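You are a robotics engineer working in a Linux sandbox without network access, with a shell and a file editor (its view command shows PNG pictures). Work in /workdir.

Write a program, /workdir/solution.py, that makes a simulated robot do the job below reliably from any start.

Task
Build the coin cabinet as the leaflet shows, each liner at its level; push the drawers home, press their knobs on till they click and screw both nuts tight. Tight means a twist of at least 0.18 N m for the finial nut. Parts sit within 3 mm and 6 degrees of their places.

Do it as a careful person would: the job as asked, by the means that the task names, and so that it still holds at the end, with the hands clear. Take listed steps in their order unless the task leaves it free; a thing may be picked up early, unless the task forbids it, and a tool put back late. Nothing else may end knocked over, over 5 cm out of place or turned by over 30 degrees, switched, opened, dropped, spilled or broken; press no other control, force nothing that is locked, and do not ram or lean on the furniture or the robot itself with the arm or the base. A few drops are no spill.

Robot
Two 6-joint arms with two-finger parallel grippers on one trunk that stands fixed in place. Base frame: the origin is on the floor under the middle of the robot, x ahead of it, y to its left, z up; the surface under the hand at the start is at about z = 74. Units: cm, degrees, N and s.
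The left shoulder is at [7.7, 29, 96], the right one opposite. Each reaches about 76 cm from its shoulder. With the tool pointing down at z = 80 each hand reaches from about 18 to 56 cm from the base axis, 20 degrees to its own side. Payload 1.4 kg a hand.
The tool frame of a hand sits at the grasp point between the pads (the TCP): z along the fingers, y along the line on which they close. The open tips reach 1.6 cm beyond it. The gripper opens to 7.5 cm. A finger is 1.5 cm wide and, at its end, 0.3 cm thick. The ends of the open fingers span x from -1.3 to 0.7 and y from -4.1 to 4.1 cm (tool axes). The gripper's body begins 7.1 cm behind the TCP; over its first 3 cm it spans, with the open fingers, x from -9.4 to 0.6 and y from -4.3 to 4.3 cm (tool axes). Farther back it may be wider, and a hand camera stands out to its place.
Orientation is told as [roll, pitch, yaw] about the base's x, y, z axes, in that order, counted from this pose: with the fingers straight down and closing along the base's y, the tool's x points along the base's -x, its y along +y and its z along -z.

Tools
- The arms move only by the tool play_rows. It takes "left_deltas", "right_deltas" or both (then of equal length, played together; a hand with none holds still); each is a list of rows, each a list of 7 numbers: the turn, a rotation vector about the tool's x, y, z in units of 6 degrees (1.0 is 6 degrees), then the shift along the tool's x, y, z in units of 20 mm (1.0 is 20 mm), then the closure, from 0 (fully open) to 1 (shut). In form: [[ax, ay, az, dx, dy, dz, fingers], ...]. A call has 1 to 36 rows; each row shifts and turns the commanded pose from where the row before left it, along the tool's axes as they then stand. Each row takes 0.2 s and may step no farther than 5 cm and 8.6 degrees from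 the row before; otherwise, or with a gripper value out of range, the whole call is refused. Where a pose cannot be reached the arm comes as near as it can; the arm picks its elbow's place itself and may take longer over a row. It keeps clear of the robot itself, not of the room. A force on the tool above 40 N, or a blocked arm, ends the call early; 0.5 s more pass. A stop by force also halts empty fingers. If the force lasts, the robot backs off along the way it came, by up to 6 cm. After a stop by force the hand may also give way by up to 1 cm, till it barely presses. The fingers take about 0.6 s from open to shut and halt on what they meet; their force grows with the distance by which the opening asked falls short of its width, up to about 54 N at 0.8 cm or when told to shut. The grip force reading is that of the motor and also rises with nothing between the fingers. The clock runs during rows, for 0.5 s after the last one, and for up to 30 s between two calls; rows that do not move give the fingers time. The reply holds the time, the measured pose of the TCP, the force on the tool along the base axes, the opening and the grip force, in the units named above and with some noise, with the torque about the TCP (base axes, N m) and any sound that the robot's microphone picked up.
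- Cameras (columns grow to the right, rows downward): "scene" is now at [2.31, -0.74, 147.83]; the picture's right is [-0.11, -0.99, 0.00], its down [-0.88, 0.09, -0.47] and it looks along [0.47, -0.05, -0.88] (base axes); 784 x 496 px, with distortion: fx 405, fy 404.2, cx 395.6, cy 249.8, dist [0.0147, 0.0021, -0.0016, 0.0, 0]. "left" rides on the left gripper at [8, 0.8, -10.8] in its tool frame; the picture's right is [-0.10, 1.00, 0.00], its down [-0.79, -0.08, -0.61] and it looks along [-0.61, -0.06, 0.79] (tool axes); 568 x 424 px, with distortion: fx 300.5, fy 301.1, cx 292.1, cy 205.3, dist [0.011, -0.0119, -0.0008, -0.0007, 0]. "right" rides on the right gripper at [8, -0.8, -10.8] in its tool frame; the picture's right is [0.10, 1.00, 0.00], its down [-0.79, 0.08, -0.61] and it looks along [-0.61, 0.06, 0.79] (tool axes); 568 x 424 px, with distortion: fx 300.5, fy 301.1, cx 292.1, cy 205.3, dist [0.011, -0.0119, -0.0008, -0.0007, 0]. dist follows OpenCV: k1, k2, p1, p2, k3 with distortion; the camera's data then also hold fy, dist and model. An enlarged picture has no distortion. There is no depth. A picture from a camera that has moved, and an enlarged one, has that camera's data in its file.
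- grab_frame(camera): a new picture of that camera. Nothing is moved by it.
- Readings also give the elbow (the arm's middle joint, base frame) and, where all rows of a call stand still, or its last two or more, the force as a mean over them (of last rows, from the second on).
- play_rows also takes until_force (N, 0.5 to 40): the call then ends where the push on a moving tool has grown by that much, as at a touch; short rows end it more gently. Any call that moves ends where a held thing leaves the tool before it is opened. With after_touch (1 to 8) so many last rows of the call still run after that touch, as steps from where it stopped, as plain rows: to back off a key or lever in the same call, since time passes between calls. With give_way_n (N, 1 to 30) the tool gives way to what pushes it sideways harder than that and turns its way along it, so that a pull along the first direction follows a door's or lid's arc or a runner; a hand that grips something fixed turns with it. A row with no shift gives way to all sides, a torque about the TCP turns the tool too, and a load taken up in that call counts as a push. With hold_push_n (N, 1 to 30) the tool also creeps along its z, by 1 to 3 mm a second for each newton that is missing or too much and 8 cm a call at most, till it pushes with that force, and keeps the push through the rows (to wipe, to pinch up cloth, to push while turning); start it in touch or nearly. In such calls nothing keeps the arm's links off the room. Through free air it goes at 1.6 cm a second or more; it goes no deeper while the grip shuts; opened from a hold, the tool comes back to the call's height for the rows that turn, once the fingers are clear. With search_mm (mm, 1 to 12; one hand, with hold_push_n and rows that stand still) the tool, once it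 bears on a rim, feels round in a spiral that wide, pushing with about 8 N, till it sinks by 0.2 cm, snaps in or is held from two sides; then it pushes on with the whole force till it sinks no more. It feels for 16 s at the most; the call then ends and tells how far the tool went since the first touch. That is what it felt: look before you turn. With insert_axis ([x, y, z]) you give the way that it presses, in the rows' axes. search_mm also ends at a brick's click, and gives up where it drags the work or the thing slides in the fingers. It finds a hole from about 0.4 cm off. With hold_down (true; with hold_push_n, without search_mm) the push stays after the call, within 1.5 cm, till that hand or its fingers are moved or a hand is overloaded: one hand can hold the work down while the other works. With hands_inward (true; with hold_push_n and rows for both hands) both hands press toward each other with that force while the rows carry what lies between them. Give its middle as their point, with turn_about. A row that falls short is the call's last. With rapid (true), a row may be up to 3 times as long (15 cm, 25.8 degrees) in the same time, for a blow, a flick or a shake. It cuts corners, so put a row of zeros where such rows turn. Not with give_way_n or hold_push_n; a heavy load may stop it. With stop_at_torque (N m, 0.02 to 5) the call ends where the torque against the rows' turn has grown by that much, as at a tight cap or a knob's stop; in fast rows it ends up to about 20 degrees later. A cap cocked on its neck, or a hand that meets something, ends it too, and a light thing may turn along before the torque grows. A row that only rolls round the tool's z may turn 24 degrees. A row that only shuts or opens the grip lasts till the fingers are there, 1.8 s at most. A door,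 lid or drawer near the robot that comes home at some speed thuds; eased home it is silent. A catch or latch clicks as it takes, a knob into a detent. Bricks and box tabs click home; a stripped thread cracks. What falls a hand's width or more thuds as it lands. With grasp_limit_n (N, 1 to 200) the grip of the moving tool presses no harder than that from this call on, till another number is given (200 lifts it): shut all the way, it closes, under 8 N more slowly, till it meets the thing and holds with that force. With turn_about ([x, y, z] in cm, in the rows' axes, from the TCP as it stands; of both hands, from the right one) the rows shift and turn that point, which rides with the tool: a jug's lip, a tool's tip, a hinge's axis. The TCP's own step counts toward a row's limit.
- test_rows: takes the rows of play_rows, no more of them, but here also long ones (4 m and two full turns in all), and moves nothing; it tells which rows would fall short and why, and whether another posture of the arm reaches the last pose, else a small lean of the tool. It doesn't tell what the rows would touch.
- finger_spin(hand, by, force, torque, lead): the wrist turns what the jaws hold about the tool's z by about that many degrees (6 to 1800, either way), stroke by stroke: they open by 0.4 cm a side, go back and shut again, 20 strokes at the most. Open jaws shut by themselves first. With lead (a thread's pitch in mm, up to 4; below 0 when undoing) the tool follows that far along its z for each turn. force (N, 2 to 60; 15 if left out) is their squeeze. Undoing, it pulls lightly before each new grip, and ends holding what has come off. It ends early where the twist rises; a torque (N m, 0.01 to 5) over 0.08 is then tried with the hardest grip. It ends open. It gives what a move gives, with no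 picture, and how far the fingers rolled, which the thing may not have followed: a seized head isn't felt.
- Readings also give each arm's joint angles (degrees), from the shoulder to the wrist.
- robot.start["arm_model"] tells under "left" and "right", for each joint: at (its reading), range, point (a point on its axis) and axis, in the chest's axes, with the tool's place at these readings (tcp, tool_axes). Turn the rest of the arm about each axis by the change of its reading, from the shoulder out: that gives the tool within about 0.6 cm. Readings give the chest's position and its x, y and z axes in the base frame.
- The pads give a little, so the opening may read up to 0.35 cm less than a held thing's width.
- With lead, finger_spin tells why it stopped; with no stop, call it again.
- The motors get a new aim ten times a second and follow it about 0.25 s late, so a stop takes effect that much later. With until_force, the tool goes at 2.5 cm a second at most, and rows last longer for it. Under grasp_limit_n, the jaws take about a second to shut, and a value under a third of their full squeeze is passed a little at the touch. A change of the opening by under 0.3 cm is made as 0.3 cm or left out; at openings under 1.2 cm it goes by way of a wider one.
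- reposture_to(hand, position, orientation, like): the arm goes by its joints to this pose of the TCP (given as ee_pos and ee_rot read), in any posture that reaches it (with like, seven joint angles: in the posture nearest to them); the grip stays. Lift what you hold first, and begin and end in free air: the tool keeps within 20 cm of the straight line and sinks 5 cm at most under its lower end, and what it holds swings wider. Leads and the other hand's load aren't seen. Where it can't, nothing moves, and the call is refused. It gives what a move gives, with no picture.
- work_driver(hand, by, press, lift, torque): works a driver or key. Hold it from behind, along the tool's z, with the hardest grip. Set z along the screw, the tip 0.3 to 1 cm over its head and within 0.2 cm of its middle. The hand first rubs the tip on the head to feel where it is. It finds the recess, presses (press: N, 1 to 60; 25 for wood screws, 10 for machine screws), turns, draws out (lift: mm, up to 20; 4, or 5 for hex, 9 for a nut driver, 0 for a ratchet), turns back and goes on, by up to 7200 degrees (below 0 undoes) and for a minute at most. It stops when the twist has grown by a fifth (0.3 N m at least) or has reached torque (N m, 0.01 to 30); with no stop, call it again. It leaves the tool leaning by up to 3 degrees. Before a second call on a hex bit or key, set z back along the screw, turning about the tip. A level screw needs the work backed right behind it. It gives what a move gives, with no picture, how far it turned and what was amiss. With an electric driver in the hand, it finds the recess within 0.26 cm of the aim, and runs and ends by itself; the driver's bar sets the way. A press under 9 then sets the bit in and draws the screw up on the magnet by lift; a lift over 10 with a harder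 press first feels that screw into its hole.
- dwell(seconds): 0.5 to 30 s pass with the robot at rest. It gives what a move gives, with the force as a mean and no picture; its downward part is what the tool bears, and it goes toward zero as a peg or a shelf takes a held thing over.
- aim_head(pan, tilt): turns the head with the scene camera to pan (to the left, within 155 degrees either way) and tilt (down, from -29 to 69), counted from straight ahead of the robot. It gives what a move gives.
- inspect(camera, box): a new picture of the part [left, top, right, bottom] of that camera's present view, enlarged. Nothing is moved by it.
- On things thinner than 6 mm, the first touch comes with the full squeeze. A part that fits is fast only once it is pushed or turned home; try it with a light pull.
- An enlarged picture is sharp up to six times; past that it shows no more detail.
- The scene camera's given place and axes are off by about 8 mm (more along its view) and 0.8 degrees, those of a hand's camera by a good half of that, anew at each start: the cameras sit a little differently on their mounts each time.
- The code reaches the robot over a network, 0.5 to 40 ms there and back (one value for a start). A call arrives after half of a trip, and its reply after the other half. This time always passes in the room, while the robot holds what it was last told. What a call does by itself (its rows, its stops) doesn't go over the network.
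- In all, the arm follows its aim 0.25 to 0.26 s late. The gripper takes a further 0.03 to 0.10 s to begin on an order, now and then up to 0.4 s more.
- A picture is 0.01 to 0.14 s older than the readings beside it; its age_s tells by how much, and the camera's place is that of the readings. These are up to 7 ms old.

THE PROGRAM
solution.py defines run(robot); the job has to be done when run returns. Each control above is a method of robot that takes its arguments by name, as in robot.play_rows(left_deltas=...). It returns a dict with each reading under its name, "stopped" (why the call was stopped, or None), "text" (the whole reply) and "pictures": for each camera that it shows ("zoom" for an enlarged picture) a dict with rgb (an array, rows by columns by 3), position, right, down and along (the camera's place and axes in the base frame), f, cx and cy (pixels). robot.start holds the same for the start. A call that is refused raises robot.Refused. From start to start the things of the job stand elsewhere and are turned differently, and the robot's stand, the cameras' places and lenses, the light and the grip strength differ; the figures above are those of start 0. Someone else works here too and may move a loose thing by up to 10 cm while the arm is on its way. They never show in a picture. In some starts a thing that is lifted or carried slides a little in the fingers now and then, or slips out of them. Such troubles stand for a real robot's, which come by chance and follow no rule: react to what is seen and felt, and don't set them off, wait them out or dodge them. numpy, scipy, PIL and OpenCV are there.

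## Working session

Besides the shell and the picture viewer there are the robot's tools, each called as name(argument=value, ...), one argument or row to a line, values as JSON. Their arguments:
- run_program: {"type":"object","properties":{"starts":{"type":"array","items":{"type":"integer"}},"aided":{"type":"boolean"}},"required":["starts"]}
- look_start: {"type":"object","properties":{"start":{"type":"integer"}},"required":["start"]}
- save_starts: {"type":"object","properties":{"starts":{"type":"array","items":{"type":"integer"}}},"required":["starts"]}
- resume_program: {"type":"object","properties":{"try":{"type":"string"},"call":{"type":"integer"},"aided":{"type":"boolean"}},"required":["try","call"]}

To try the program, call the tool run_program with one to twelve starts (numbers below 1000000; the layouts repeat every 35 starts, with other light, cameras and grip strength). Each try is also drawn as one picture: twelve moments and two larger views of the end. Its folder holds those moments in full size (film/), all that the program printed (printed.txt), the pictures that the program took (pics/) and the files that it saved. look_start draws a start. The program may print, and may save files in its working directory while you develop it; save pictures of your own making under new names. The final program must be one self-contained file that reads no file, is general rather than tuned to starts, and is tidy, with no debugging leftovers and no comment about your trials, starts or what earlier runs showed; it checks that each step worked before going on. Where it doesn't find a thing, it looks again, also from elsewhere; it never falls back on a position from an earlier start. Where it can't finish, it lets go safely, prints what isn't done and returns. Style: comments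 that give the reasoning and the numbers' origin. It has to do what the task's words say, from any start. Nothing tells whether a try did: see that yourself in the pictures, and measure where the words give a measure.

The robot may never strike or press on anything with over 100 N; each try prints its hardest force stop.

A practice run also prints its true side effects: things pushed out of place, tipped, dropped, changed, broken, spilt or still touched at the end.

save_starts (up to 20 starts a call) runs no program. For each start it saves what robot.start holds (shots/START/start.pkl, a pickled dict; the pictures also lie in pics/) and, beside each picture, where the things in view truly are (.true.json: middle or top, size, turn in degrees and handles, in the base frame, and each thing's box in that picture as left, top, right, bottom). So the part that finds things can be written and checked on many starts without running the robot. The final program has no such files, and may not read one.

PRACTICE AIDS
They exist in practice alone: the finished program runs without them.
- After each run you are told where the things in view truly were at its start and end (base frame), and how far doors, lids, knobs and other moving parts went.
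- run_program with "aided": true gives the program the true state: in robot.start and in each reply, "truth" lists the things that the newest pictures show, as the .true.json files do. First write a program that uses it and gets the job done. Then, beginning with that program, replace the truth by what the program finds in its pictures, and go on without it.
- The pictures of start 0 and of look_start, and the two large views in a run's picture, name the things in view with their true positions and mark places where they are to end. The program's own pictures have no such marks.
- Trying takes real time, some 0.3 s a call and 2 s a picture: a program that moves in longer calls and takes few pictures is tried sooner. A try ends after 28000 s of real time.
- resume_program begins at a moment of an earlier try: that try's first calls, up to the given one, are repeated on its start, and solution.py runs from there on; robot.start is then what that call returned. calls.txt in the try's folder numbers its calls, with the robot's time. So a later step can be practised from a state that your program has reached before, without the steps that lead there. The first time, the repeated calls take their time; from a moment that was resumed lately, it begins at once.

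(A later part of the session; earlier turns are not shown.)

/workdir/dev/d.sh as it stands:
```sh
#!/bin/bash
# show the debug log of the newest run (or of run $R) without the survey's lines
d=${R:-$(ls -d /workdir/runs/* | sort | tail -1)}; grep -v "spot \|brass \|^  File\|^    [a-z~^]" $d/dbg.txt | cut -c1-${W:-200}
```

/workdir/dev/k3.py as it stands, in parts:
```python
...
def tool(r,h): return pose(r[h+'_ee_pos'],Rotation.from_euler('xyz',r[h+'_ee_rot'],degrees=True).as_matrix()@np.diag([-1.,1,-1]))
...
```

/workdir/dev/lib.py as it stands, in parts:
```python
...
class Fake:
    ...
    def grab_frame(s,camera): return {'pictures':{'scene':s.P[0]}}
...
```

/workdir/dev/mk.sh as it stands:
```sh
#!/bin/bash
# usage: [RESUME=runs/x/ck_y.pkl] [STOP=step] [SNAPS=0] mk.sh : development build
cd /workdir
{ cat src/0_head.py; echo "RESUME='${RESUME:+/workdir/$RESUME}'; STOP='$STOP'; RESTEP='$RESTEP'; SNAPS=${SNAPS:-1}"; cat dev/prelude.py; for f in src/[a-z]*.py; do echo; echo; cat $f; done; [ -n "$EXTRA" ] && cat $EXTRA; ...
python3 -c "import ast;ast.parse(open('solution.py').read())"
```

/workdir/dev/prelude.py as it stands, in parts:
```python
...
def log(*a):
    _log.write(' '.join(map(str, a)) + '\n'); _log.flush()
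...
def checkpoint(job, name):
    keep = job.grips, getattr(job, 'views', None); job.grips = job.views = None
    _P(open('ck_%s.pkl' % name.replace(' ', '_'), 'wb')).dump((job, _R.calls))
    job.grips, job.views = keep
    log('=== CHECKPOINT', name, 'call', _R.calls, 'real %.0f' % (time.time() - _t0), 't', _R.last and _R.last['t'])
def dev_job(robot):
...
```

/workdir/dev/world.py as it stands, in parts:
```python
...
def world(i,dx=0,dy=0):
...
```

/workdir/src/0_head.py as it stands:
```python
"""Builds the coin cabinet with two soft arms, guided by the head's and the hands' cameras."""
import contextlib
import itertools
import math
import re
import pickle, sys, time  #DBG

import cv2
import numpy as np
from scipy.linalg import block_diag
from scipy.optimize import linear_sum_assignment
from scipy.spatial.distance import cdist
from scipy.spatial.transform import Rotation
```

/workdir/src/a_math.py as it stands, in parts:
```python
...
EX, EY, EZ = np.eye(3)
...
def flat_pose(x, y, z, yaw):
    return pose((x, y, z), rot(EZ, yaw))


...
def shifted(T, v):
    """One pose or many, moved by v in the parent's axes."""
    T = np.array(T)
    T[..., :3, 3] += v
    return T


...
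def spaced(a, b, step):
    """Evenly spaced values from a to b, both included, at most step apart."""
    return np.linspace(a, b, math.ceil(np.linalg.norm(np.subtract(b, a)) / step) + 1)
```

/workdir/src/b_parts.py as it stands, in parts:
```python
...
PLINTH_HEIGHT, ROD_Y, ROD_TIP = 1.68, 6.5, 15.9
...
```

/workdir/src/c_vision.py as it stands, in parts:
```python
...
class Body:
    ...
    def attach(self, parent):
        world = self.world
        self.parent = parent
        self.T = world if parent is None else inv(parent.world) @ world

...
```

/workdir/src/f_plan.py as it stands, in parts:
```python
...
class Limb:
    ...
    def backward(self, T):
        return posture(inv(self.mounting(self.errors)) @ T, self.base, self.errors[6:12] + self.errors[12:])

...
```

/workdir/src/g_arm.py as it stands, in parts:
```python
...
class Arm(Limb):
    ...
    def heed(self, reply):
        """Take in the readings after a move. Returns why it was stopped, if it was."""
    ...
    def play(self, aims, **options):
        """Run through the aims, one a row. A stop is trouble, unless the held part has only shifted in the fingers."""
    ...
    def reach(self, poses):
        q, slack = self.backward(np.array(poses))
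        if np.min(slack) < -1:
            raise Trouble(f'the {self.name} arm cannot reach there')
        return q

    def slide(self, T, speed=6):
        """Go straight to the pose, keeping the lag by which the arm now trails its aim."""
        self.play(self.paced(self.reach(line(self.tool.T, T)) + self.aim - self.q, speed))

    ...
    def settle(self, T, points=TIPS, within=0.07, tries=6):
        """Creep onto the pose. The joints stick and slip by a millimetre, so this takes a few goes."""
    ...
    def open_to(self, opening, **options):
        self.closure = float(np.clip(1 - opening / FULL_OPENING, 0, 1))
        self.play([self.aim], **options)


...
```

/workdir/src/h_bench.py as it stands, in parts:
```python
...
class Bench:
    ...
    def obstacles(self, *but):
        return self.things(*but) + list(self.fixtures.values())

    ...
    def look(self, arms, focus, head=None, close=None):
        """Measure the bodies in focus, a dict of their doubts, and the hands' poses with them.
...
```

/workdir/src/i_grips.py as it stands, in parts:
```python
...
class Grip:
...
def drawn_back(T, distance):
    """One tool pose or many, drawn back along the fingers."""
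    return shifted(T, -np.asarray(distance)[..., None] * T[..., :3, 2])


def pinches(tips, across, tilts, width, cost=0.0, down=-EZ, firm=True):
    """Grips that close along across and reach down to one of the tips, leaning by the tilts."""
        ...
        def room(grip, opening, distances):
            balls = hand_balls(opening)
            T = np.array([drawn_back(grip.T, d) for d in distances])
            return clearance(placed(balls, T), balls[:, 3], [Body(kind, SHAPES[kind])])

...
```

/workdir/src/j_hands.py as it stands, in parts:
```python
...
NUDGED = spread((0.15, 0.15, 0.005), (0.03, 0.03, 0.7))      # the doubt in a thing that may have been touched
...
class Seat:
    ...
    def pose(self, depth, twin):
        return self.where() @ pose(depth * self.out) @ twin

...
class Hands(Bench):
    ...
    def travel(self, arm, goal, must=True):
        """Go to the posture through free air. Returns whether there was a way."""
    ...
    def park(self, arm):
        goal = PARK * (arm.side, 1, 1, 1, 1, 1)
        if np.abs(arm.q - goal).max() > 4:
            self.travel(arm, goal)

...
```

View /workdir/runs/031_start0/film.png

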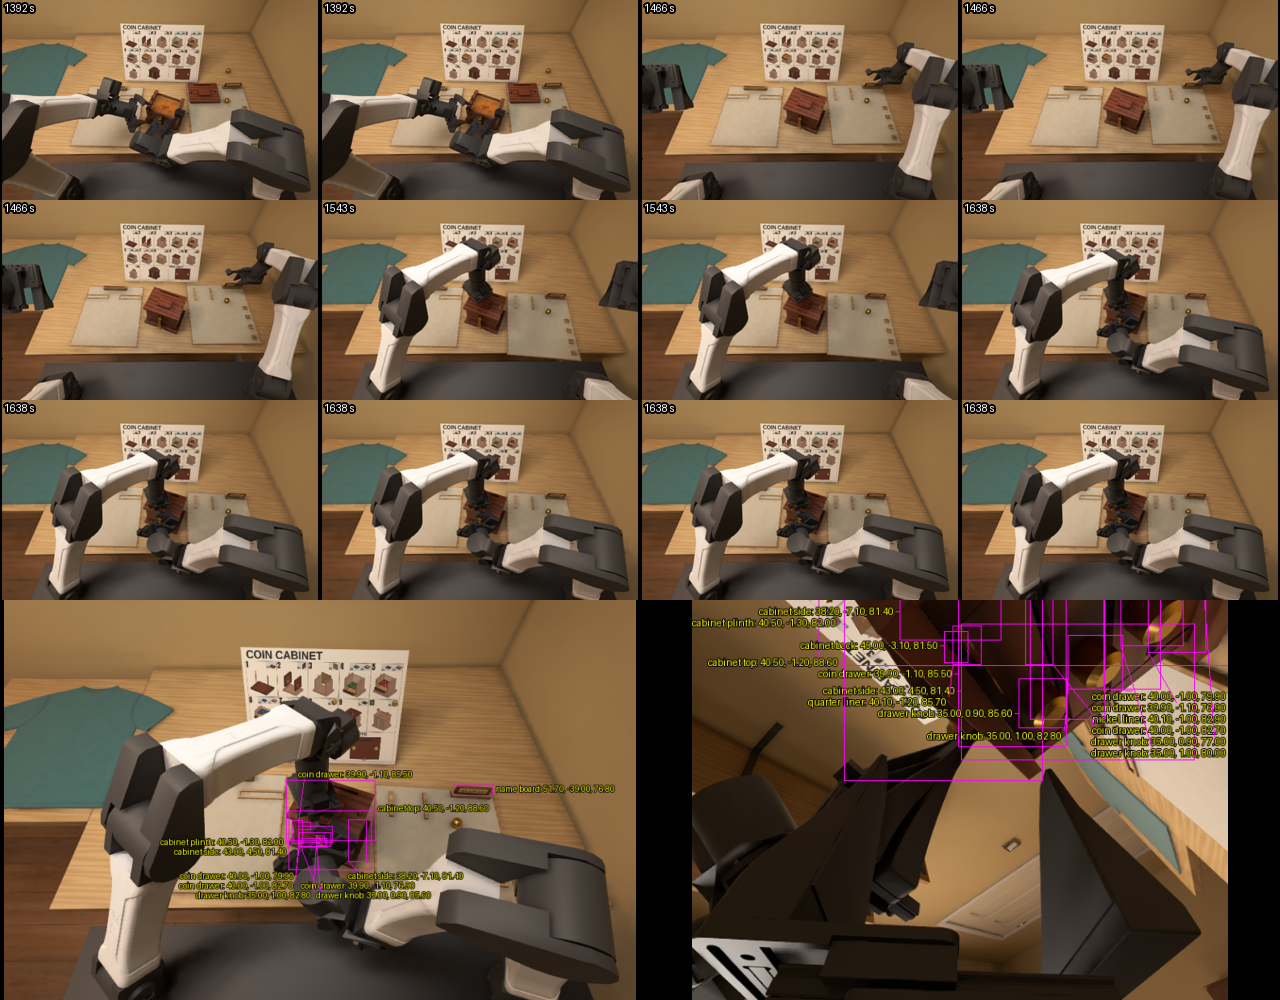

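```bash
cd /workdir; grep CHECKPOINT runs/0{26,28,29,30}_start0/dbg.txt | cut -c1-120 | tail -22; cat > dev/x2.py <<'E'


def rolled(arm, centre, angle, step=6):
    T = arm.tool.T
    return [pose(centre) @ flat_pose(0, 0, 0, -a) @ pose(-centre) @ T for a in spaced(0, angle, step)[1:]]


def run(robot):
    job, resume = dev_job(robot)
    arm = job.left; part = arm.held
    centre = part.world[:3, 3]
    def show(r=None):
        log('q', arm.q, 'tool', arm.tool.T[:3, 3], arm.tool.T[:3, 2], 'open', arm.opening, 'aim-q', arm.aim - arm.q, 'tq', arm.torque, 'F', arm.force)
    def truth():
        for cam in ('left', 'right'):
            r = job.robot.grab_frame(camera=cam)
            log(cam, [t for t in r.get('truth', []) if 'nut' in str(t)][:2])
    show(); truth()
    job.park(job.right)
    part.attach(job.plinth); arm.held = None
    arm.open_to(4.2); show()
    arm.play(arm.reach(rolled(arm, centre, -100))); show()
    truth()
    for by, lead, torque in ((360, 0.8, 0.25), (720, 0.8, 0.25), (1440, 0.8, 0.25)):
        r = job.robot.finger_spin(hand='left', by=by, force=15, torque=torque, lead=lead)
        arm.heed(r); show(); truth()
E
RESUME=runs/030_start0/ck_exp.pkl EXTRA=dev/x2.py dev/mk.sh
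```

```text
runs/026_start0/dbg.txt:=== CHECKPOINT liner 2 call 465 real 218 t None
runs/026_start0/dbg.txt:=== CHECKPOINT drawer 2 call 533 real 277 t 595.9
runs/026_start0/dbg.txt:=== CHECKPOINT push 2 call 628 real 369 t 685.3
runs/026_start0/dbg.txt:=== CHECKPOINT liner 3 call 643 real 387 t 708.9
runs/026_start0/dbg.txt:=== CHECKPOINT drawer 3 call 719 real 452 t 797.6
runs/026_start0/dbg.txt:=== CHECKPOINT push 3 call 767 real 499 t 850.8
runs/026_start0/dbg.txt:=== CHECKPOINT liner 4 call 783 real 513 t 873.8
runs/026_start0/dbg.txt:=== CHECKPOINT drawer 4 call 898 real 603 t 985.7
runs/026_start0/dbg.txt:=== CHECKPOINT push 4 call 950 real 658 t 1045.0
runs/026_start0/dbg.txt:=== CHECKPOINT end call 966 real 677 t 1069.5
runs/028_start0/dbg.txt:=== CHECKPOINT knob 1 call 966 real 1 t None
runs/028_start0/dbg.txt:=== CHECKPOINT knob 2 call 1047 real 79 t 1165.1
runs/028_start0/dbg.txt:=== CHECKPOINT knob 3 call 1122 real 141 t 1256.7
runs/029_start0/dbg.txt:=== CHECKPOINT knob 3 call 1122 real 100 t None
runs/029_start0/dbg.txt:=== CHECKPOINT knob 4 call 1162 real 146 t 1311.4
runs/029_start0/dbg.txt:=== CHECKPOINT end call 1220 real 229 t 1391.5
runs/030_start0/dbg.txt:=== CHECKPOINT top call 1220 real 96 t None
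runs/030_start0/dbg.txt:=== CHECKPOINT draw right call 1270 real 159 t 1450.2
runs/030_start0/dbg.txt:=== CHECKPOINT nut 1 call 1286 real 175 t 1478.9
runs/030_start0/dbg.txt:=== CHECKPOINT exp call 1365 real 249 t 1565.0
```

resume_program(
  try="030_start0",
  call=1365,
  aided=true,
)

```text
start 0: the program ran to its end; ended at 1693 s after 16 calls; force stops 0; side effects: cc nut1 is still touched; picture: runs/032_start0/film.png
truly, at the start (base frame, cm): cabinet plinth middle [51.1, -2.7, 82.0], turned -92.0 degrees; cabinet side middle [52.9, 35.8, 80.8], turned 179.0 degrees; cabinet side middle [52.6, 17.8, 80.8], turned 179.0 degrees; cabinet back middle [58.2, 26.8, 80.5], turned -91.0 degrees; coin drawer middle [31.9, 34.6, 75.9], turned -91.0 degrees; dime liner middle [42.1, -19.7, 75.7], turned -90.0 degrees; coin drawer middle [31.7, 19.6, 75.9], turned -91.0 degrees; cent liner middle [28.6, -13.6, 75.7], turned -116.0 degrees; coin drawer middle [44.3, 34.5, 75.9], turned -91.0 degrees; nickel liner middle [42.1, -32.7, 75.7], turned -90.0 degrees; coin drawer middle [44.1, 19.5, 75.9], turned -91.0 degrees; quarter liner middle [31.3, -32.7, 75.7], turned -90.0 degrees; cabinet top middle [54.3, -22.3, 76.8], turned -90.0 degrees; name board middle [58.7, -39.0, 76.8], turned -90.0 degrees; drawer knob middle [30.6, -45.1, 75.7], turned -134.0 degrees; drawer knob middle [34.7, -42.7, 76.1], turned -90.0 degrees
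truly, at the end (base frame, cm): cabinet plinth middle [40.5, -1.3, 82.0], turned -112.0 degrees; cabinet side middle [43.0, 4.5, 81.4], turned -112.0 degrees; cabinet side middle [38.2, -7.1, 81.4], turned 68.0 degrees; coin drawer middle [40.0, -1.0, 79.9], turned -112.0 degrees; coin drawer middle [39.9, -1.1, 76.9], turned -112.0 degrees; coin drawer middle [39.9, -1.1, 85.5], turned -112.0 degrees; coin drawer middle [40.0, -1.0, 82.7], turned -113.0 degrees; cabinet top middle [40.5, -1.2, 88.6], turned -112.0 degrees; name board middle [51.7, -39.0, 76.8], turned -95.0 degrees; drawer knob middle [35.0, 0.9, 77.0], turned 68.0 degrees; drawer knob middle [35.0, 0.9, 85.6], turned 68.0 degrees; drawer knob middle [35.0, 1.0, 82.8], turned -113.0 degrees; drawer knob middle [35.0, 1.0, 80.0], turned -112.0 degrees; finial nut middle [42.8, -33.4, 75.9], turned -59.0 degrees; finial nut middle [43.0, 4.7, 90.3], turned -37.0 degrees; drawer parts board middle [42.8, 26.7, 75.6], turned -92.0 degrees
```

```bash
cd /workdir; W=420 dev/d.sh
```

```text
q [-38.5   39.6   67.07  74.49  -2.11 101.84] tool [43.06  4.92 90.85] [-0.02 -0.01 -1.  ] open 2.49 aim-q [-0.09  0.18 -0.02 -0.21  0.68 -0.13] tq [0.08 0.32 0.03] F [ 1.4 -2.   5.8]
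left []
right []
travel right 3 legs to [ 24.89 -33.26 112.22] [-10. -30.  95.  80.   0.   0.] lag [-1.43  0.16 -0.76  1.19  0.98 -0.67]
q [-38.51  39.55  67.21  74.4   -2.11 101.83] tool [43.04  4.93 90.83] [-0.02 -0.01 -1.  ] open 4.17 aim-q [-0.08  0.24 -0.16 -0.13  0.68 -0.12] tq [0.01 0.02 0.01] F [ 1.54 -1.22  0.89]
q [-34.42  57.22  35.82  86.7   -1.34   6.18] tool [43.02  4.71 90.85] [ 0.01 -0.02 -1.  ] open 4.17 aim-q [ 0.13 -0.58  1.09 -0.63  0.24 -0.15] tq [-0.04  0.01  0.  ] F [-5.6  2.4 -1.3]
left []
right [{'name': 'finial nut', 'centre': [42.8, -33.4, 75.9], 'size': [2.6, 2.6, 2.3], 'yaw': -59.0, 'tilt': 0, 'foot_top_z': [74.8, 77.1]}, {'name': 'finial nut', 'centre': [43.0, 4.7, 90.3], 'size': [2.6, 2.6, 2.3], 'yaw': -105.0, 'tilt': 0, 'foot_top_z': [89.2, 91.5]}]
      REPLY finger_spin the arm has no room for the strokes {'fingers rolled': 169.0, 'strokes': 6}
q [-39.1   37.93  69.52  72.3   -1.18 102.29] tool [43.01  4.71 91.11] [ 0.01 -0.02 -1.  ] open 2.55 aim-q [0. 0. 0. 0. 0. 0.] tq [-0.02  0.01  0.06] F [ 0.   0.8 -0.6]
left [{'name': 'finial nut', 'centre': [42.8, -33.4, 75.9], 'size': [2.6, 2.6, 2.3], 'yaw': -59.0, 'tilt': 0, 'foot_top_z': [74.8, 77.1]}, {'name': 'finial nut', 'centre': [43.0, 4.7, 90.3], 'size': [2.6, 2.6, 2.3], 'yaw': 89.0, 'tilt': 0, 'foot_top_z': [89.2, 91.5]}]
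right [{'name': 'finial nut', 'centre': [42.8, -33.4, 75.9], 'size': [2.6, 2.6, 2.3], 'yaw': -59.0, 'tilt': 0, 'foot_top_z': [74.8, 77.1]}, {'name': 'finial nut', 'centre': [43.0, 4.7, 90.3], 'size': [2.6, 2.6, 2.3], 'yaw': 89.0, 'tilt': 0, 'foot_top_z': [89.2, 91.5]}]
      REPLY finger_spin the arm has no room for the strokes {'fingers rolled': 63.0, 'strokes': 4}
q [-38.08  35.81  72.04  72.1   -1.48 116.11] tool [43.24  4.95 91.52] [ 0.01 -0.02 -1.  ] open 2.55 aim-q [0. 0. 0. 0. 0. 0.] tq [-0.05  0.01  0.02] F [ 2.7 -2.9  2.7]
left [{'name': 'finial nut', 'centre': [42.8, -33.4, 75.9], 'size': [2.6, 2.6, 2.3], 'yaw': -59.0, 'tilt': 0, 'foot_top_z': [74.8, 77.1]}, {'name': 'finial nut', 'centre': [43.0, 4.7, 90.3], 'size': [2.6, 2.6, 2.3], 'yaw': 30.0, 'tilt': 0, 'foot_top_z': [89.1, 91.4]}]
right [{'name': 'finial nut', 'centre': [42.8, -33.4, 75.9], 'size': [2.6, 2.6, 2.3], 'yaw': -59.0, 'tilt': 0, 'foot_top_z': [74.8, 77.1]}, {'name': 'finial nut', 'centre': [43.0, 4.7, 90.3], 'size': [2.6, 2.6, 2.3], 'yaw': 30.0, 'tilt': 0, 'foot_top_z': [89.1, 91.4]}]
      REPLY finger_spin the arm has no room for the strokes {'fingers rolled': 71.0, 'strokes': 5}
q [-38.69  38.62  67.59  73.79  -1.63 100.81] tool [43.17  4.86 91.42] [ 0.   -0.02 -1.  ] open 2.49 aim-q [0. 0. 0. 0. 0. 0.] tq [-0.05  0.07  0.01] F [ 2.7 -2.4  1.8]
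left [{'name': 'finial nut', 'centre': [42.8, -33.4, 75.9], 'size': [2.6, 2.6, 2.3], 'yaw': -59.0, 'tilt': 0, 'foot_top_z': [74.8, 77.1]}, {'name': 'finial nut', 'centre': [43.0, 4.7, 90.3], 'size': [2.6, 2.6, 2.3], 'yaw': -37.0, 'tilt': 0, 'foot_top_z': [89.1, 91.4]}]
right [{'name': 'finial nut', 'centre': [42.8, -33.4, 75.9], 'size': [2.6, 2.6, 2.3], 'yaw': -59.0, 'tilt': 0, 'foot_top_z': [74.8, 77.1]}, {'name': 'finial nut', 'centre': [43.0, 4.7, 90.3], 'size': [2.6, 2.6, 2.3], 'yaw': -37.0, 'tilt': 0, 'foot_top_z': [89.1, 91.4]}]
```

```bash
cd /workdir; cat src/f_plan.py
```

```text
# ---------------------------------------------------------------------------
# Keeping clear: the arm is a cloud of balls (x, y, z, radius), the room a set of boxes.
# The hand's sizes come from the data sheet and from its outline in the head's camera.
# ---------------------------------------------------------------------------
FULL_OPENING, FINGERTIP = 7.5, 1.6
# A finger is a wedge with a flat inner face. Per z of the tool: x from, x to, thickness.
FINGER = np.array([(-6.5, -9.4, 1.0, 2.7), (-5, -9.2, 0.9, 2.4), (-4, -6.2, 0.85, 2.0), (-3, -4.6, 0.8, 1.5),
                   (-1.5, -3.2, 0.72, 0.9), (0, -2.1, 0.68, 0.55), (FINGERTIP, -0.8, 0.65, 0.3)])
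TRAVEL_MARGIN = 1.3     # cm; the soft arm trails its path by up to a centimetre
JOINT_REACH = np.array([0.75, 0.75, 0.65, 0.4, 0.3, 0.2])    # cm that a degree of each joint moves the hand


def finger_balls():
    balls = []
    for z in 1.45 - np.cumsum(np.r_[0, np.linspace(0.3, 0.8, 14)]):
        lo, hi, thickness = (np.interp(z, FINGER[:, 0], FINGER[:, k]) for k in (1, 2, 3))
        r = thickness / 2
        balls += [(x, r, z, r) for x in spaced(lo + r, hi - r, max(0.5, 1.5 * r))]
        if r > 0.4:
            balls += [(x, thickness - 0.2, z, 0.2) for x in (lo + 0.2, hi - 0.2)]
    return np.array(balls)


def palm_balls():
    rail = [(x, y, -7.5, 1.25) for x in spaced(-8.5, 0.2, 1.5) for y in spaced(-3.6, 3.6, 1.5)]
    motor = [(-4.4, 0, z, 3.1) for z in (-10.5, -12.5, -14.5)] + [(-8.2, y, -9.6, 1.7) for y in both(0.7)]
    camera = [(x, 0, -12.3, 1.9) for x in (0, 2.2, 4.4, 6.6)] + [(9.0, y, -12.1, 2.1) for y in both(0.8)]
    return np.array(rail + motor + camera)


FINGER_BALLS, PALM_BALLS = finger_balls(), palm_balls()
# The links' balls as weights on the skeleton's points, and their radii with a margin.
LINK_WEIGHTS = np.vstack([np.linspace(a, b, n + 1)[1:] for a, b, n in zip(np.eye(5), np.eye(5)[1:], (6, 7, 2, 1))])
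LINK_RADII = np.repeat([5.0, 4.8, 4.2, 4.0], (6, 7, 2, 1))


def hand_balls(opening):
    finger = FINGER_BALLS + (0, opening / 2, 0, 0)
    return np.vstack([finger, finger * (1, -1, 1, 1), PALM_BALLS])


def skin(body, frame):
    """Points on the faces of the body's boxes, as balls in the given frame."""
    points = []
    for lo, hi in zip(body.shape.lo, body.shape.hi):
        grid = np.stack(np.meshgrid(*[spaced(a, b, 1.2) for a, b in zip(lo, hi)]), -1).reshape(-1, 3)
        points.append(grid[((grid == lo) | (grid == hi)).any(1)])
    points = at(inv(frame) @ body.world, np.vstack(points))
    return np.c_[points, np.zeros(len(points))]


def placed(balls, T):
    """The balls' centres at each of the poses, as (poses, balls, 3)."""
    return balls[:, :3] @ np.swapaxes(T[:, :3, :3], 1, 2) + T[:, None, :3, 3]


def clearance(centres, radii, bodies, cap=TRAVEL_MARGIN):
    """For each set of centres, the least gap between its balls and the bodies, up to cap."""
    points, radius = centres.reshape(-1, 3), np.tile(radii, len(centres))
    low, high = np.ascontiguousarray(points.T) - radius - cap, np.ascontiguousarray(points.T) + radius + cap
    lowest, highest = low.min(1), high.max(1)
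    gaps = np.full(len(points), cap)
    for body in bodies:
        T = body.world
        box = at(T, body.shape.corners)
        lo, hi = box.min(0), box.max(0)
        if np.all(lowest < hi) and np.all(highest > lo):
            near = np.flatnonzero(np.all(low < hi[:, None], 0) & np.all(high > lo[:, None], 0))
            if len(near):
                distance = box_distance(at(inv(T), points[near]), body.shape.lo, body.shape.hi).min(1)
                gaps[near] = np.minimum(gaps[near], distance - radius[near])
    return gaps.reshape(centres.shape[:2]).min(1)


class Limb:
    """An arm's geometry, with what the cameras have shown about the errors of its readings.

    The errors are a twist of the arm's base (cm, radians), a fixed offset of each joint and a
    second offset of each that changes as the arm moves (degrees). Postures are readings.
    """
    DRIFT = np.array([0.08, 0.12, 0.12, 0.35, 0.35, 0.35])

    def __init__(self, side):
        self.side, self.base = side, np.array([6.0, 30.0 * side, 96.0])
        self.errors = np.zeros(18)
        self.doubt = block_diag(spread((1.2, 1.2, 0.6), 0.8), np.diag(np.r_[[0.5] * 3, [2.5] * 3, self.DRIFT] ** 2))
        self.q, self.opening, self.other = np.zeros(6), FULL_OPENING, None

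    def mounting(self, errors):
        return nudged(pose(self.base), errors[:6]) @ pose(-self.base)

    def forward(self, q, errors=None):
        """The skeleton's points and the tool's pose as they truly are at the readings q."""
        errors = self.errors if errors is None else errors
        joints, T = skeleton(q + errors[6:12] + errors[12:], self.base)
        return at(self.mounting(errors), joints), self.mounting(errors) @ T

    def backward(self, T):
        return posture(inv(self.mounting(self.errors)) @ T, self.base, self.errors[6:12] + self.errors[12:])

    def balls(self):
        """The whole arm where it is now, without the small balls of the fingers' upper corners."""
        joints, T = self.forward(self.q)
        hand = hand_balls(self.opening)
        hand = hand[hand[:, 3] != 0.2]
        return np.vstack([at(T, hand[:, :3]), LINK_WEIGHTS @ joints]), np.r_[hand[:, 3], LINK_RADII]

    def room(self, q, bodies, opening, cargo=None, wary=True):
        """The clearance at each posture from the bodies and, if wary, from the other arm."""
        joints, T = self.forward(q)
        hand = hand_balls(opening) if cargo is None else np.vstack([hand_balls(opening), cargo])
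        centres, radii = np.hstack([placed(hand, T), LINK_WEIGHTS @ joints]), np.r_[hand[:, 3], LINK_RADII]
        room = clearance(centres, radii, bodies)
        if wary:
            theirs, sizes = self.other.balls()
            reach = radii + sizes.max() + TRAVEL_MARGIN
            i, j = np.nonzero(np.all((centres > theirs.min(0) - reach[:, None]) & (centres < theirs.max(0) + reach[:, None]), 2))
            if len(i):
                np.minimum.at(room, i, (cdist(centres[i, j], theirs) - sizes).min(1) - radii[j] - 0.7)
        return room

    def route(self, goal, bodies, opening, cargo=None, upright=None):
        """Postures that lead from here to the goal through free air, or None.

        upright is a direction in the tool's frame that has to stay within 25 degrees of straight up.
        """
        ends = np.array([self.q, goal])
        end_places, end_room = self.forward(ends)[1][:, :3, 3], self.room(ends, bodies, opening, cargo)

        def free(q):
            T = self.forward(q)[1]
            # The full margin is asked for only away from the two ends, which may be tight.
            need = np.minimum((end_room + slope * cdist(T[:, :3, 3], end_places)).min(1), margin) - 0.05
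            level = upright is None or (T[:, 2, :3] @ upright > math.cos(math.radians(25)))
            return (self.room(q, bodies, opening, cargo) >= need) & level

        def advance(a, b):
            """The farthest posture on the way from a to b that can be come to, and whether it is b."""
            q = spaced(a * JOINT_REACH, b * JOINT_REACH, 0.8) / JOINT_REACH
            for i in range(1, len(q), 12):
                good = free(q[i:i + 12])
                if not good.all():
                    return q[max(0, i + good.argmin() - 3)], False
            return b, True

        def grow(tree, target):
            """A tree is a list of ways from its root; the one that ends nearest to the target is carried on."""
            way = tree[cdist([target * JOINT_REACH], [w[-1] * JOINT_REACH for w in tree]).argmin()]
            end, arrived = advance(way[-1], target)
            if np.abs(end - way[-1]).max() > 0.1:
                tree += [way + [(way[-1] + end) / 2], way + [(way[-1] + end) / 2, end]]
                way = tree[-1]
            return way, arrived

        def sample(scatter):
            """A posture near the straight way, with the hand drawn back and raised."""
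            while True:
                q = ends[0] + np.clip(rng.uniform(-0.3, 1.3), 0, 1) * (ends[1] - ends[0]) + scatter * rng.normal(size=6)
                T = self.forward(q)[1]
                if upright is not None:
                    T[:3, :3] = shortest_turn(T[:3, :3] @ upright, EZ) @ T[:3, :3]
                inward = unit((self.base - T[:3, 3]) * (1, 1, 0))
                q, slack = self.backward(shifted(T, rng.random(3) ** 2 @ [22 * EZ, -10 * T[:3, 2], 15 * inward]))
                if slack > 2 or rng.random() < 0.02:
                    return np.clip(q, JOINT_LOW + 2, JOINT_HIGH - 2)

        slope, margin = 0.2, TRAVEL_MARGIN
        if advance(*ends)[1]:
            return ends
        # Two trees grow from the ends, by turns toward a random posture and toward each other.
        rng, trees = np.random.default_rng(0), [[[q]] for q in ends]
        for i in range(600):
            if i == 80:
                slope, margin = 0.05, 0.7 * TRAVEL_MARGIN
            mine = grow(trees[i % 2], sample(min(i / 6, 25)))[0]
            theirs, met = grow(trees[1 - i % 2], mine[-1])
            if met:
                rest, way = (mine + theirs[::-1])[::1 - 2 * (i % 2)], [ends[0]]
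                while len(rest) > 1:
                    rest = rest[next(k for k in range(len(rest) - 1, 0, -1) if k == 1 or advance(rest[0], rest[k])[1]):]
                    way.append(rest[0])
                return np.array(way)
        return None
```

```bash
cd /workdir; cat > dev/x2.py <<'E'


def sweep(self, arm, nut):
    """The hand's poses, in the nut's frame, for the longest stroke."""
    best = []
    for tilt in (0, -8, -16, 8, 16):
        grip = pinches([(0, 0, 0.35)], EY, (tilt,), 2.6)[0]
        poses = np.array([flat_pose(0, 0, 0, -a) @ grip.T for a in range(0, 720, 6)])
        q, slack = arm.backward(nut.world @ poses)
        good = (slack > 4) & (arm.room(q, self.obstacles(nut), 4.2) > 0.2) & (np.abs(np.diff(q, axis=0, prepend=q[:1])).max(1) < 20)
        runs = [[k for k, _ in run] for ok, run in itertools.groupby(enumerate(good), lambda e: e[1]) if ok]
        run = max(runs, key=len, default=[])
        log('tilt', tilt, len(run), q[run[0]] if run else '', q[run[-1]] if run else '')
        if len(run) > len(best):
            best = poses[run]
    return best


def run(robot):
    job, resume = dev_job(robot)
    arm = job.left; nut = arm.held
    def show(r=None):
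        log('q', arm.q, 'tool', arm.tool.T[:3, 3], 'open', arm.opening, 'aim-q', arm.aim - arm.q, 'tq', arm.torque, 'F', arm.force)
    def truth():
        r = job.robot.grab_frame(camera='right')
        log('truth', [(t['centre'], t['yaw']) for t in r.get('truth', []) if 'nut' in str(t)][1:])
    job.park(job.right)
    nut.attach(job.plinth); arm.held = None
    nut.T = pose((0, ROD_Y, nut.T[2, 3]))
    arm.open_to(4.2); show()
    poses = sweep(job, arm, nut)
    arm.slide(drawn_back(arm.tool.T, 3))
    job.travel(arm, arm.reach(drawn_back(nut.world @ poses[0], 3)))
    arm.settle(nut.world @ poses[0]); show()
    for k in range(16):
        arm.open_to(0, grasp_limit_n=10); 
        rows = arm.rows(arm.reach(nut.world @ poses[1:]))
        n = len(rows) // 2
        for part in (rows[:n], rows[n:]):
            r = job.robot.play_rows(left_deltas=part, stop_at_torque=0.15)
            stopped = arm.heed(r)
            show()
            if stopped: break
        truth()
        if stopped:
            checkpoint(job, 'exp2'); break
        arm.open_to(4.2)
        arm.play(arm.reach(nut.world @ poses[-2::-1])); show()
        nut.T = shifted(nut.T, -0.05 * EZ)
E
RESUME=runs/030_start0/ck_exp.pkl EXTRA=dev/x2.py dev/mk.sh
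```

```text
(no output)
```

resume_program(
  try="030_start0",
  call=1365,
  aided=true,
)

```text
start 0: the program ran to its end; ended at 1699 s after 45 calls; force stops 0; side effects: cc nut1 is still touched; picture: runs/033_start0/film.png
truly, at the start (base frame, cm): cabinet plinth middle [51.1, -2.7, 82.0], turned -92.0 degrees; cabinet side middle [52.9, 35.8, 80.8], turned 179.0 degrees; cabinet side middle [52.6, 17.8, 80.8], turned 179.0 degrees; cabinet back middle [58.2, 26.8, 80.5], turned -91.0 degrees; coin drawer middle [31.9, 34.6, 75.9], turned -91.0 degrees; dime liner middle [42.1, -19.7, 75.7], turned -90.0 degrees; coin drawer middle [31.7, 19.6, 75.9], turned -91.0 degrees; cent liner middle [28.6, -13.6, 75.7], turned -116.0 degrees; coin drawer middle [44.3, 34.5, 75.9], turned -91.0 degrees; nickel liner middle [42.1, -32.7, 75.7], turned -90.0 degrees; coin drawer middle [44.1, 19.5, 75.9], turned -91.0 degrees; quarter liner middle [31.3, -32.7, 75.7], turned -90.0 degrees; cabinet top middle [54.3, -22.3, 76.8], turned -90.0 degrees; name board middle [58.7, -39.0, 76.8], turned -90.0 degrees; drawer knob middle [30.6, -45.1, 75.7], turned -134.0 degrees; drawer knob middle [34.7, -42.7, 76.1], turned -90.0 degrees
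truly, at the end (base frame, cm): cabinet plinth middle [40.5, -1.3, 82.0], turned -112.0 degrees; cabinet side middle [42.9, 4.5, 81.4], turned -112.0 degrees; cabinet side middle [38.2, -7.1, 81.4], turned 68.0 degrees; coin drawer middle [40.0, -1.0, 79.9], turned -112.0 degrees; coin drawer middle [39.9, -1.1, 76.9], turned -112.0 degrees; coin drawer middle [39.9, -1.1, 85.5], turned -112.0 degrees; coin drawer middle [39.9, -1.0, 82.7], turned -112.0 degrees; cabinet top middle [40.5, -1.2, 88.6], turned -112.0 degrees; name board middle [51.7, -39.0, 76.8], turned -95.0 degrees; drawer knob middle [35.0, 0.9, 77.0], turned 68.0 degrees; drawer knob middle [35.0, 0.9, 85.6], turned 68.0 degrees; drawer knob middle [35.0, 1.0, 82.8], turned -112.0 degrees; drawer knob middle [35.0, 1.0, 80.0], turned -112.0 degrees; finial nut middle [42.8, -33.4, 75.9], turned -59.0 degrees; finial nut middle [43.0, 4.7, 90.0], turned 175.0 degrees; drawer parts board middle [42.8, 26.7, 75.6], turned -92.0 degrees
```

```bash
cd /workdir; W=420 dev/d.sh
```

```text
travel right 3 legs to [ 24.89 -33.22 112.24] [-10. -30.  95.  80.   0.   0.] lag [-1.6   0.15 -0.7   1.14  1.08 -0.81]
q [-38.51  39.55  67.21  74.4   -2.11 101.83] tool [43.04  4.93 90.83] open 4.17 aim-q [-0.08  0.24 -0.16 -0.13  0.68 -0.12] tq [0.01 0.02 0.01] F [ 1.59 -1.24  0.89]
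tilt 0 12 [-37.76  51.94  45.09  83.94  -0.99  48.51] [-38.47  37.19  70.6   73.17  -0.99 113.8 ]
tilt -8 39 [ -31.06   41.83   61.98   80.05    6.58 -112.95] [-35.79  41.73  62.07  80.28  -8.34 110.71]
tilt -16 35 [ -33.97   44.5    57.03   82.76   14.73 -104.12] [-32.91  44.77  56.59  83.49 -16.48 101.92]
tilt 8 8 [-41.51  49.52  51.14  82.89   6.53  68.61] [-41.3   34.    77.44  66.33   6.33 111.14]
tilt 16 7 [-44.37  49.81  52.98  82.59  14.31  71.35] [-44.1   31.79  83.34  60.09  13.93 108.85]
travel left 2 legs to [42.87  4.42 93.85] [ -32.   43.   53.   88.    7. -113.] lag [-0.01  0.31 -1.24  0.79  0.48 -0.47]
q [ -31.16   41.46   62.68   79.71    6.74 -113.14] tool [43.05  4.92 91.15] open 4.17 aim-q [ 0.04 -0.13 -0.42  0.07  0.66  0.11] tq [-0.02  0.06 -0.03] F [ 5.4 -3.2  0.7]
q [-33.64  45.5   55.69  71.27  -1.03  -2.03] tool [43.11  4.74 91.2 ] open 2.55 aim-q [ -2.23  -3.72   6.37   9.11  -7.17 112.75] tq [ 0.04 -0.04  0.04] F [ 4.7 -4.5  7.2]
q [-36.06  41.44  62.7   79.89  -8.55 109.91] tool [42.94  4.8  91.11] open 2.55 aim-q [ 0.19  0.34 -0.63  0.49  0.35  0.81] tq [-0.09  0.    0.06] F [-5.2  2.8  0.5]
truth [([43.0, 4.7, 90.3], 27.0)]
q [ -30.96   42.06   62.04   80.19    6.79 -112.41] tool [43.11  5.06 90.98] open 4.14 aim-q [-0.19 -0.17 -0.07 -0.02 -0.05 -0.52] tq [ 0.02 -0.07 -0.05] F [-4.   3.4 -2.1]
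q [-33.5   45.83  55.61  71.01  -1.11  -2.18] tool [43.25  4.74 90.99] open 2.55 aim-q [ -2.38  -4.05   6.56   9.28  -7.07 112.91] tq [0.   0.   0.11] F [ 2.9 -2.   2.1]
q [-35.8   41.34  63.33  79.36  -8.86 110.47] tool [42.99  4.88 90.9 ] open 2.49 aim-q [-0.08  0.45 -1.16  0.92  0.68  0.26] tq [0.06 0.1  0.05] F [ 4.4 -5.1  2.4]
truth [([43.0, 4.7, 90.2], 168.0)]
q [ -30.84   41.88   62.52   79.75    6.73 -112.37] tool [43.15  5.13 90.9 ] open 4.2 aim-q [-0.32  0.   -0.44  0.31  0.01 -0.57] tq [ 0.03 -0.02 -0.05] F [-2.   1.1 -0.6]
q [-33.41  45.73  55.94  70.59  -1.14  -1.89] tool [43.34  4.78 90.92] open 2.58 aim-q [ -2.47  -3.94   6.34   9.59  -7.03 112.62] tq [ 0.   -0.01  0.06] F [-3.8  2.3  0.3]
q [-35.6   41.84  62.63  80.07  -9.52 110.76] tool [42.94  4.86 90.82] open 2.58 aim-q [-0.29 -0.05 -0.35  0.1   1.35 -0.04] tq [-0.02  0.07  0.07] F [ 2.7 -4.6  3.2]
truth [([43.0, 4.7, 90.2], -59.0)]
q [ -30.84   41.87   62.74   79.57    6.83 -112.28] tool [43.14  5.16 90.81] open 4.17 aim-q [-0.31  0.02 -0.55  0.38 -0.09 -0.65] tq [-0.05  0.   -0.05] F [-2.6  1.3 -1.2]
q [-33.23  45.79  55.93  70.32  -1.52  -2.01] tool [43.45  4.74 90.88] open 2.49 aim-q [ -2.66  -4.     6.47   9.73  -6.66 112.73] tq [ 0.08 -0.04  0.06] F [ 3.7 -3.9  1.5]
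q [-35.55  41.64  63.08  79.78  -9.96 110.81] tool [42.84  4.81 90.76] open 2.49 aim-q [-0.33  0.15 -0.69  0.28  1.79 -0.08] tq [-0.05  0.06  0.07] F [ 0.1 -2.5  1.2]
truth [([43.0, 4.7, 90.1], 78.0)]
q [ -30.44   42.34   62.09   79.75    6.74 -111.79] tool [43.4   5.33 90.76] open 4.2 aim-q [-0.71 -0.45  0.21  0.09  0.   -1.15] tq [ 0.01 -0.03  0.01] F [ 3.6 -0.7  0.4]
q [-32.97  45.7   56.22  69.11  -2.02  -1.75] tool [43.84  4.59 90.82] open 2.38 aim-q [ -2.91  -3.91   6.29  10.83  -6.15 112.48] tq [ 0.09 -0.03  0.05] F [ 1.1 -3.1  0.9]
q [-35.53  41.34  63.69  79.63 -11.51 110.87] tool [42.44  4.55 90.68] open 2.41 aim-q [-0.36  0.45 -1.18  0.31  3.33 -0.15] tq [-0.1   0.02  0.03] F [-0.8 -4.9  3.8]
truth [([43.0, 4.7, 90.0], -142.0)]
q [ -30.11   42.03   62.63   79.45    6.67 -111.45] tool [43.44  5.57 90.76] open 4.2 aim-q [-1.04 -0.14 -0.21  0.28  0.07 -1.49] tq [ 0.01 -0.01 -0.01] F [ 5.4 -2.3  1. ]
      REPLY play_rows stopped in row 15 (left hand): the held thing left the tool; the commanded pose is now the measured one {'stopped in row 15 (left hand)': 'the held thing left the tool; the commanded pose is now the measured one'}
q [-31.47  45.52  56.65  67.47   1.99 -25.45] tool [44.94  4.62 90.79] open 0.0 aim-q [0. 0. 0. 0. 0. 0.] tq [ 0.04  0.04 -0.01] F [ 5.3 -3.9  1.7]
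truth [([43.0, 4.7, 90.0], 175.0)]
=== CHECKPOINT exp2 call 1410 real 133 t 1698.5
```

```bash
cd /workdir; dev/pa <<'E'
@@ dev/x2.py
<<<<
        poses = np.array([flat_pose(0, 0, 0, -a) @ grip.T for
====
        poses = np.array([flat_pose(0, 0, 0, -a) @ grip.T @ pose((0.35, 0, 0)) for
>>>>
<<<<
    arm.settle(nut.world @ poses[0]); show()
    for k in range(16):…        truth()
====
    for k in range(16):
        arm.aim = arm.q
        arm.settle(nut.world @ poses[0], within=0.1, tries=4); show()
        if k == 0:
            job.look([arm], {job.plinth: NUDGED}, None)
            arm.settle(nut.world @ poses[0], within=0.1, tries=4); show()
        arm.open_to(0, grasp_limit_n=10); show()
        arm.aim = arm.reach(nut.world @ poses[0])
        way = [shifted(T, -0.1 * (i + 1) / 60 * EZ) for i, T in enumerate(nut.world @ poses[1:37])]
        stopped = arm.heed(job.robot.play_rows(left_deltas=arm.rows(arm.reach(way)), stop_at_torque=0.15))
        show()
        truth()
>>>>
<<<<
        arm.play(arm.reach(nut.world @ poses[-2::-1])); show()
        nut.T = shifted(nut.T, -0.05 * EZ)
====
        nut.T = shifted(nut.T, -0.06 * EZ)
        arm.play(arm.reach(nut.world @ poses[35::-1])); show()
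>>>>
E
RESUME=runs/030_start0/ck_exp.pkl EXTRA=dev/x2.py dev/mk.sh
```

```text
(no output)
```

resume_program(
  try="030_start0",
  call=1365,
  aided=true,
)

```text
start 0: the program ran to its end; ended at 1792 s after 74 calls; force stops 0; side effects: cc nut1 is still touched; picture: runs/034_start0/film.png
truly, at the start (base frame, cm): cabinet plinth middle [51.1, -2.7, 82.0], turned -92.0 degrees; cabinet side middle [52.9, 35.8, 80.8], turned 179.0 degrees; cabinet side middle [52.6, 17.8, 80.8], turned 179.0 degrees; cabinet back middle [58.2, 26.8, 80.5], turned -91.0 degrees; coin drawer middle [31.9, 34.6, 75.9], turned -91.0 degrees; dime liner middle [42.1, -19.7, 75.7], turned -90.0 degrees; coin drawer middle [31.7, 19.6, 75.9], turned -91.0 degrees; cent liner middle [28.6, -13.6, 75.7], turned -116.0 degrees; coin drawer middle [44.3, 34.5, 75.9], turned -91.0 degrees; nickel liner middle [42.1, -32.7, 75.7], turned -90.0 degrees; coin drawer middle [44.1, 19.5, 75.9], turned -91.0 degrees; quarter liner middle [31.3, -32.7, 75.7], turned -90.0 degrees; cabinet top middle [54.3, -22.3, 76.8], turned -90.0 degrees; name board middle [58.7, -39.0, 76.8], turned -90.0 degrees; drawer knob middle [30.6, -45.1, 75.7], turned -134.0 degrees; drawer knob middle [34.7, -42.7, 76.1], turned -90.0 degrees
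truly, at the end (base frame, cm): cabinet plinth middle [40.5, -1.3, 82.0], turned -112.0 degrees; cabinet side middle [42.9, 4.5, 81.4], turned -112.0 degrees; cabinet side middle [38.2, -7.1, 81.4], turned 68.0 degrees; coin drawer middle [40.0, -1.0, 79.9], turned -112.0 degrees; coin drawer middle [39.9, -1.1, 76.9], turned -112.0 degrees; coin drawer middle [39.9, -1.1, 85.5], turned -112.0 degrees; coin drawer middle [40.0, -1.0, 82.7], turned -112.0 degrees; cabinet top middle [40.5, -1.2, 88.6], turned -112.0 degrees; name board middle [51.7, -39.0, 76.8], turned -95.0 degrees; drawer knob middle [35.0, 0.9, 77.0], turned 68.0 degrees; drawer knob middle [35.0, 0.9, 85.6], turned 68.0 degrees; drawer knob middle [35.0, 1.0, 82.8], turned -112.0 degrees; drawer knob middle [35.0, 1.0, 80.0], turned -112.0 degrees; finial nut middle [42.8, -33.4, 75.9], turned -59.0 degrees; finial nut middle [43.0, 4.7, 89.7], turned -159.0 degrees; drawer parts board middle [42.8, 26.7, 75.6], turned -92.0 degrees
```

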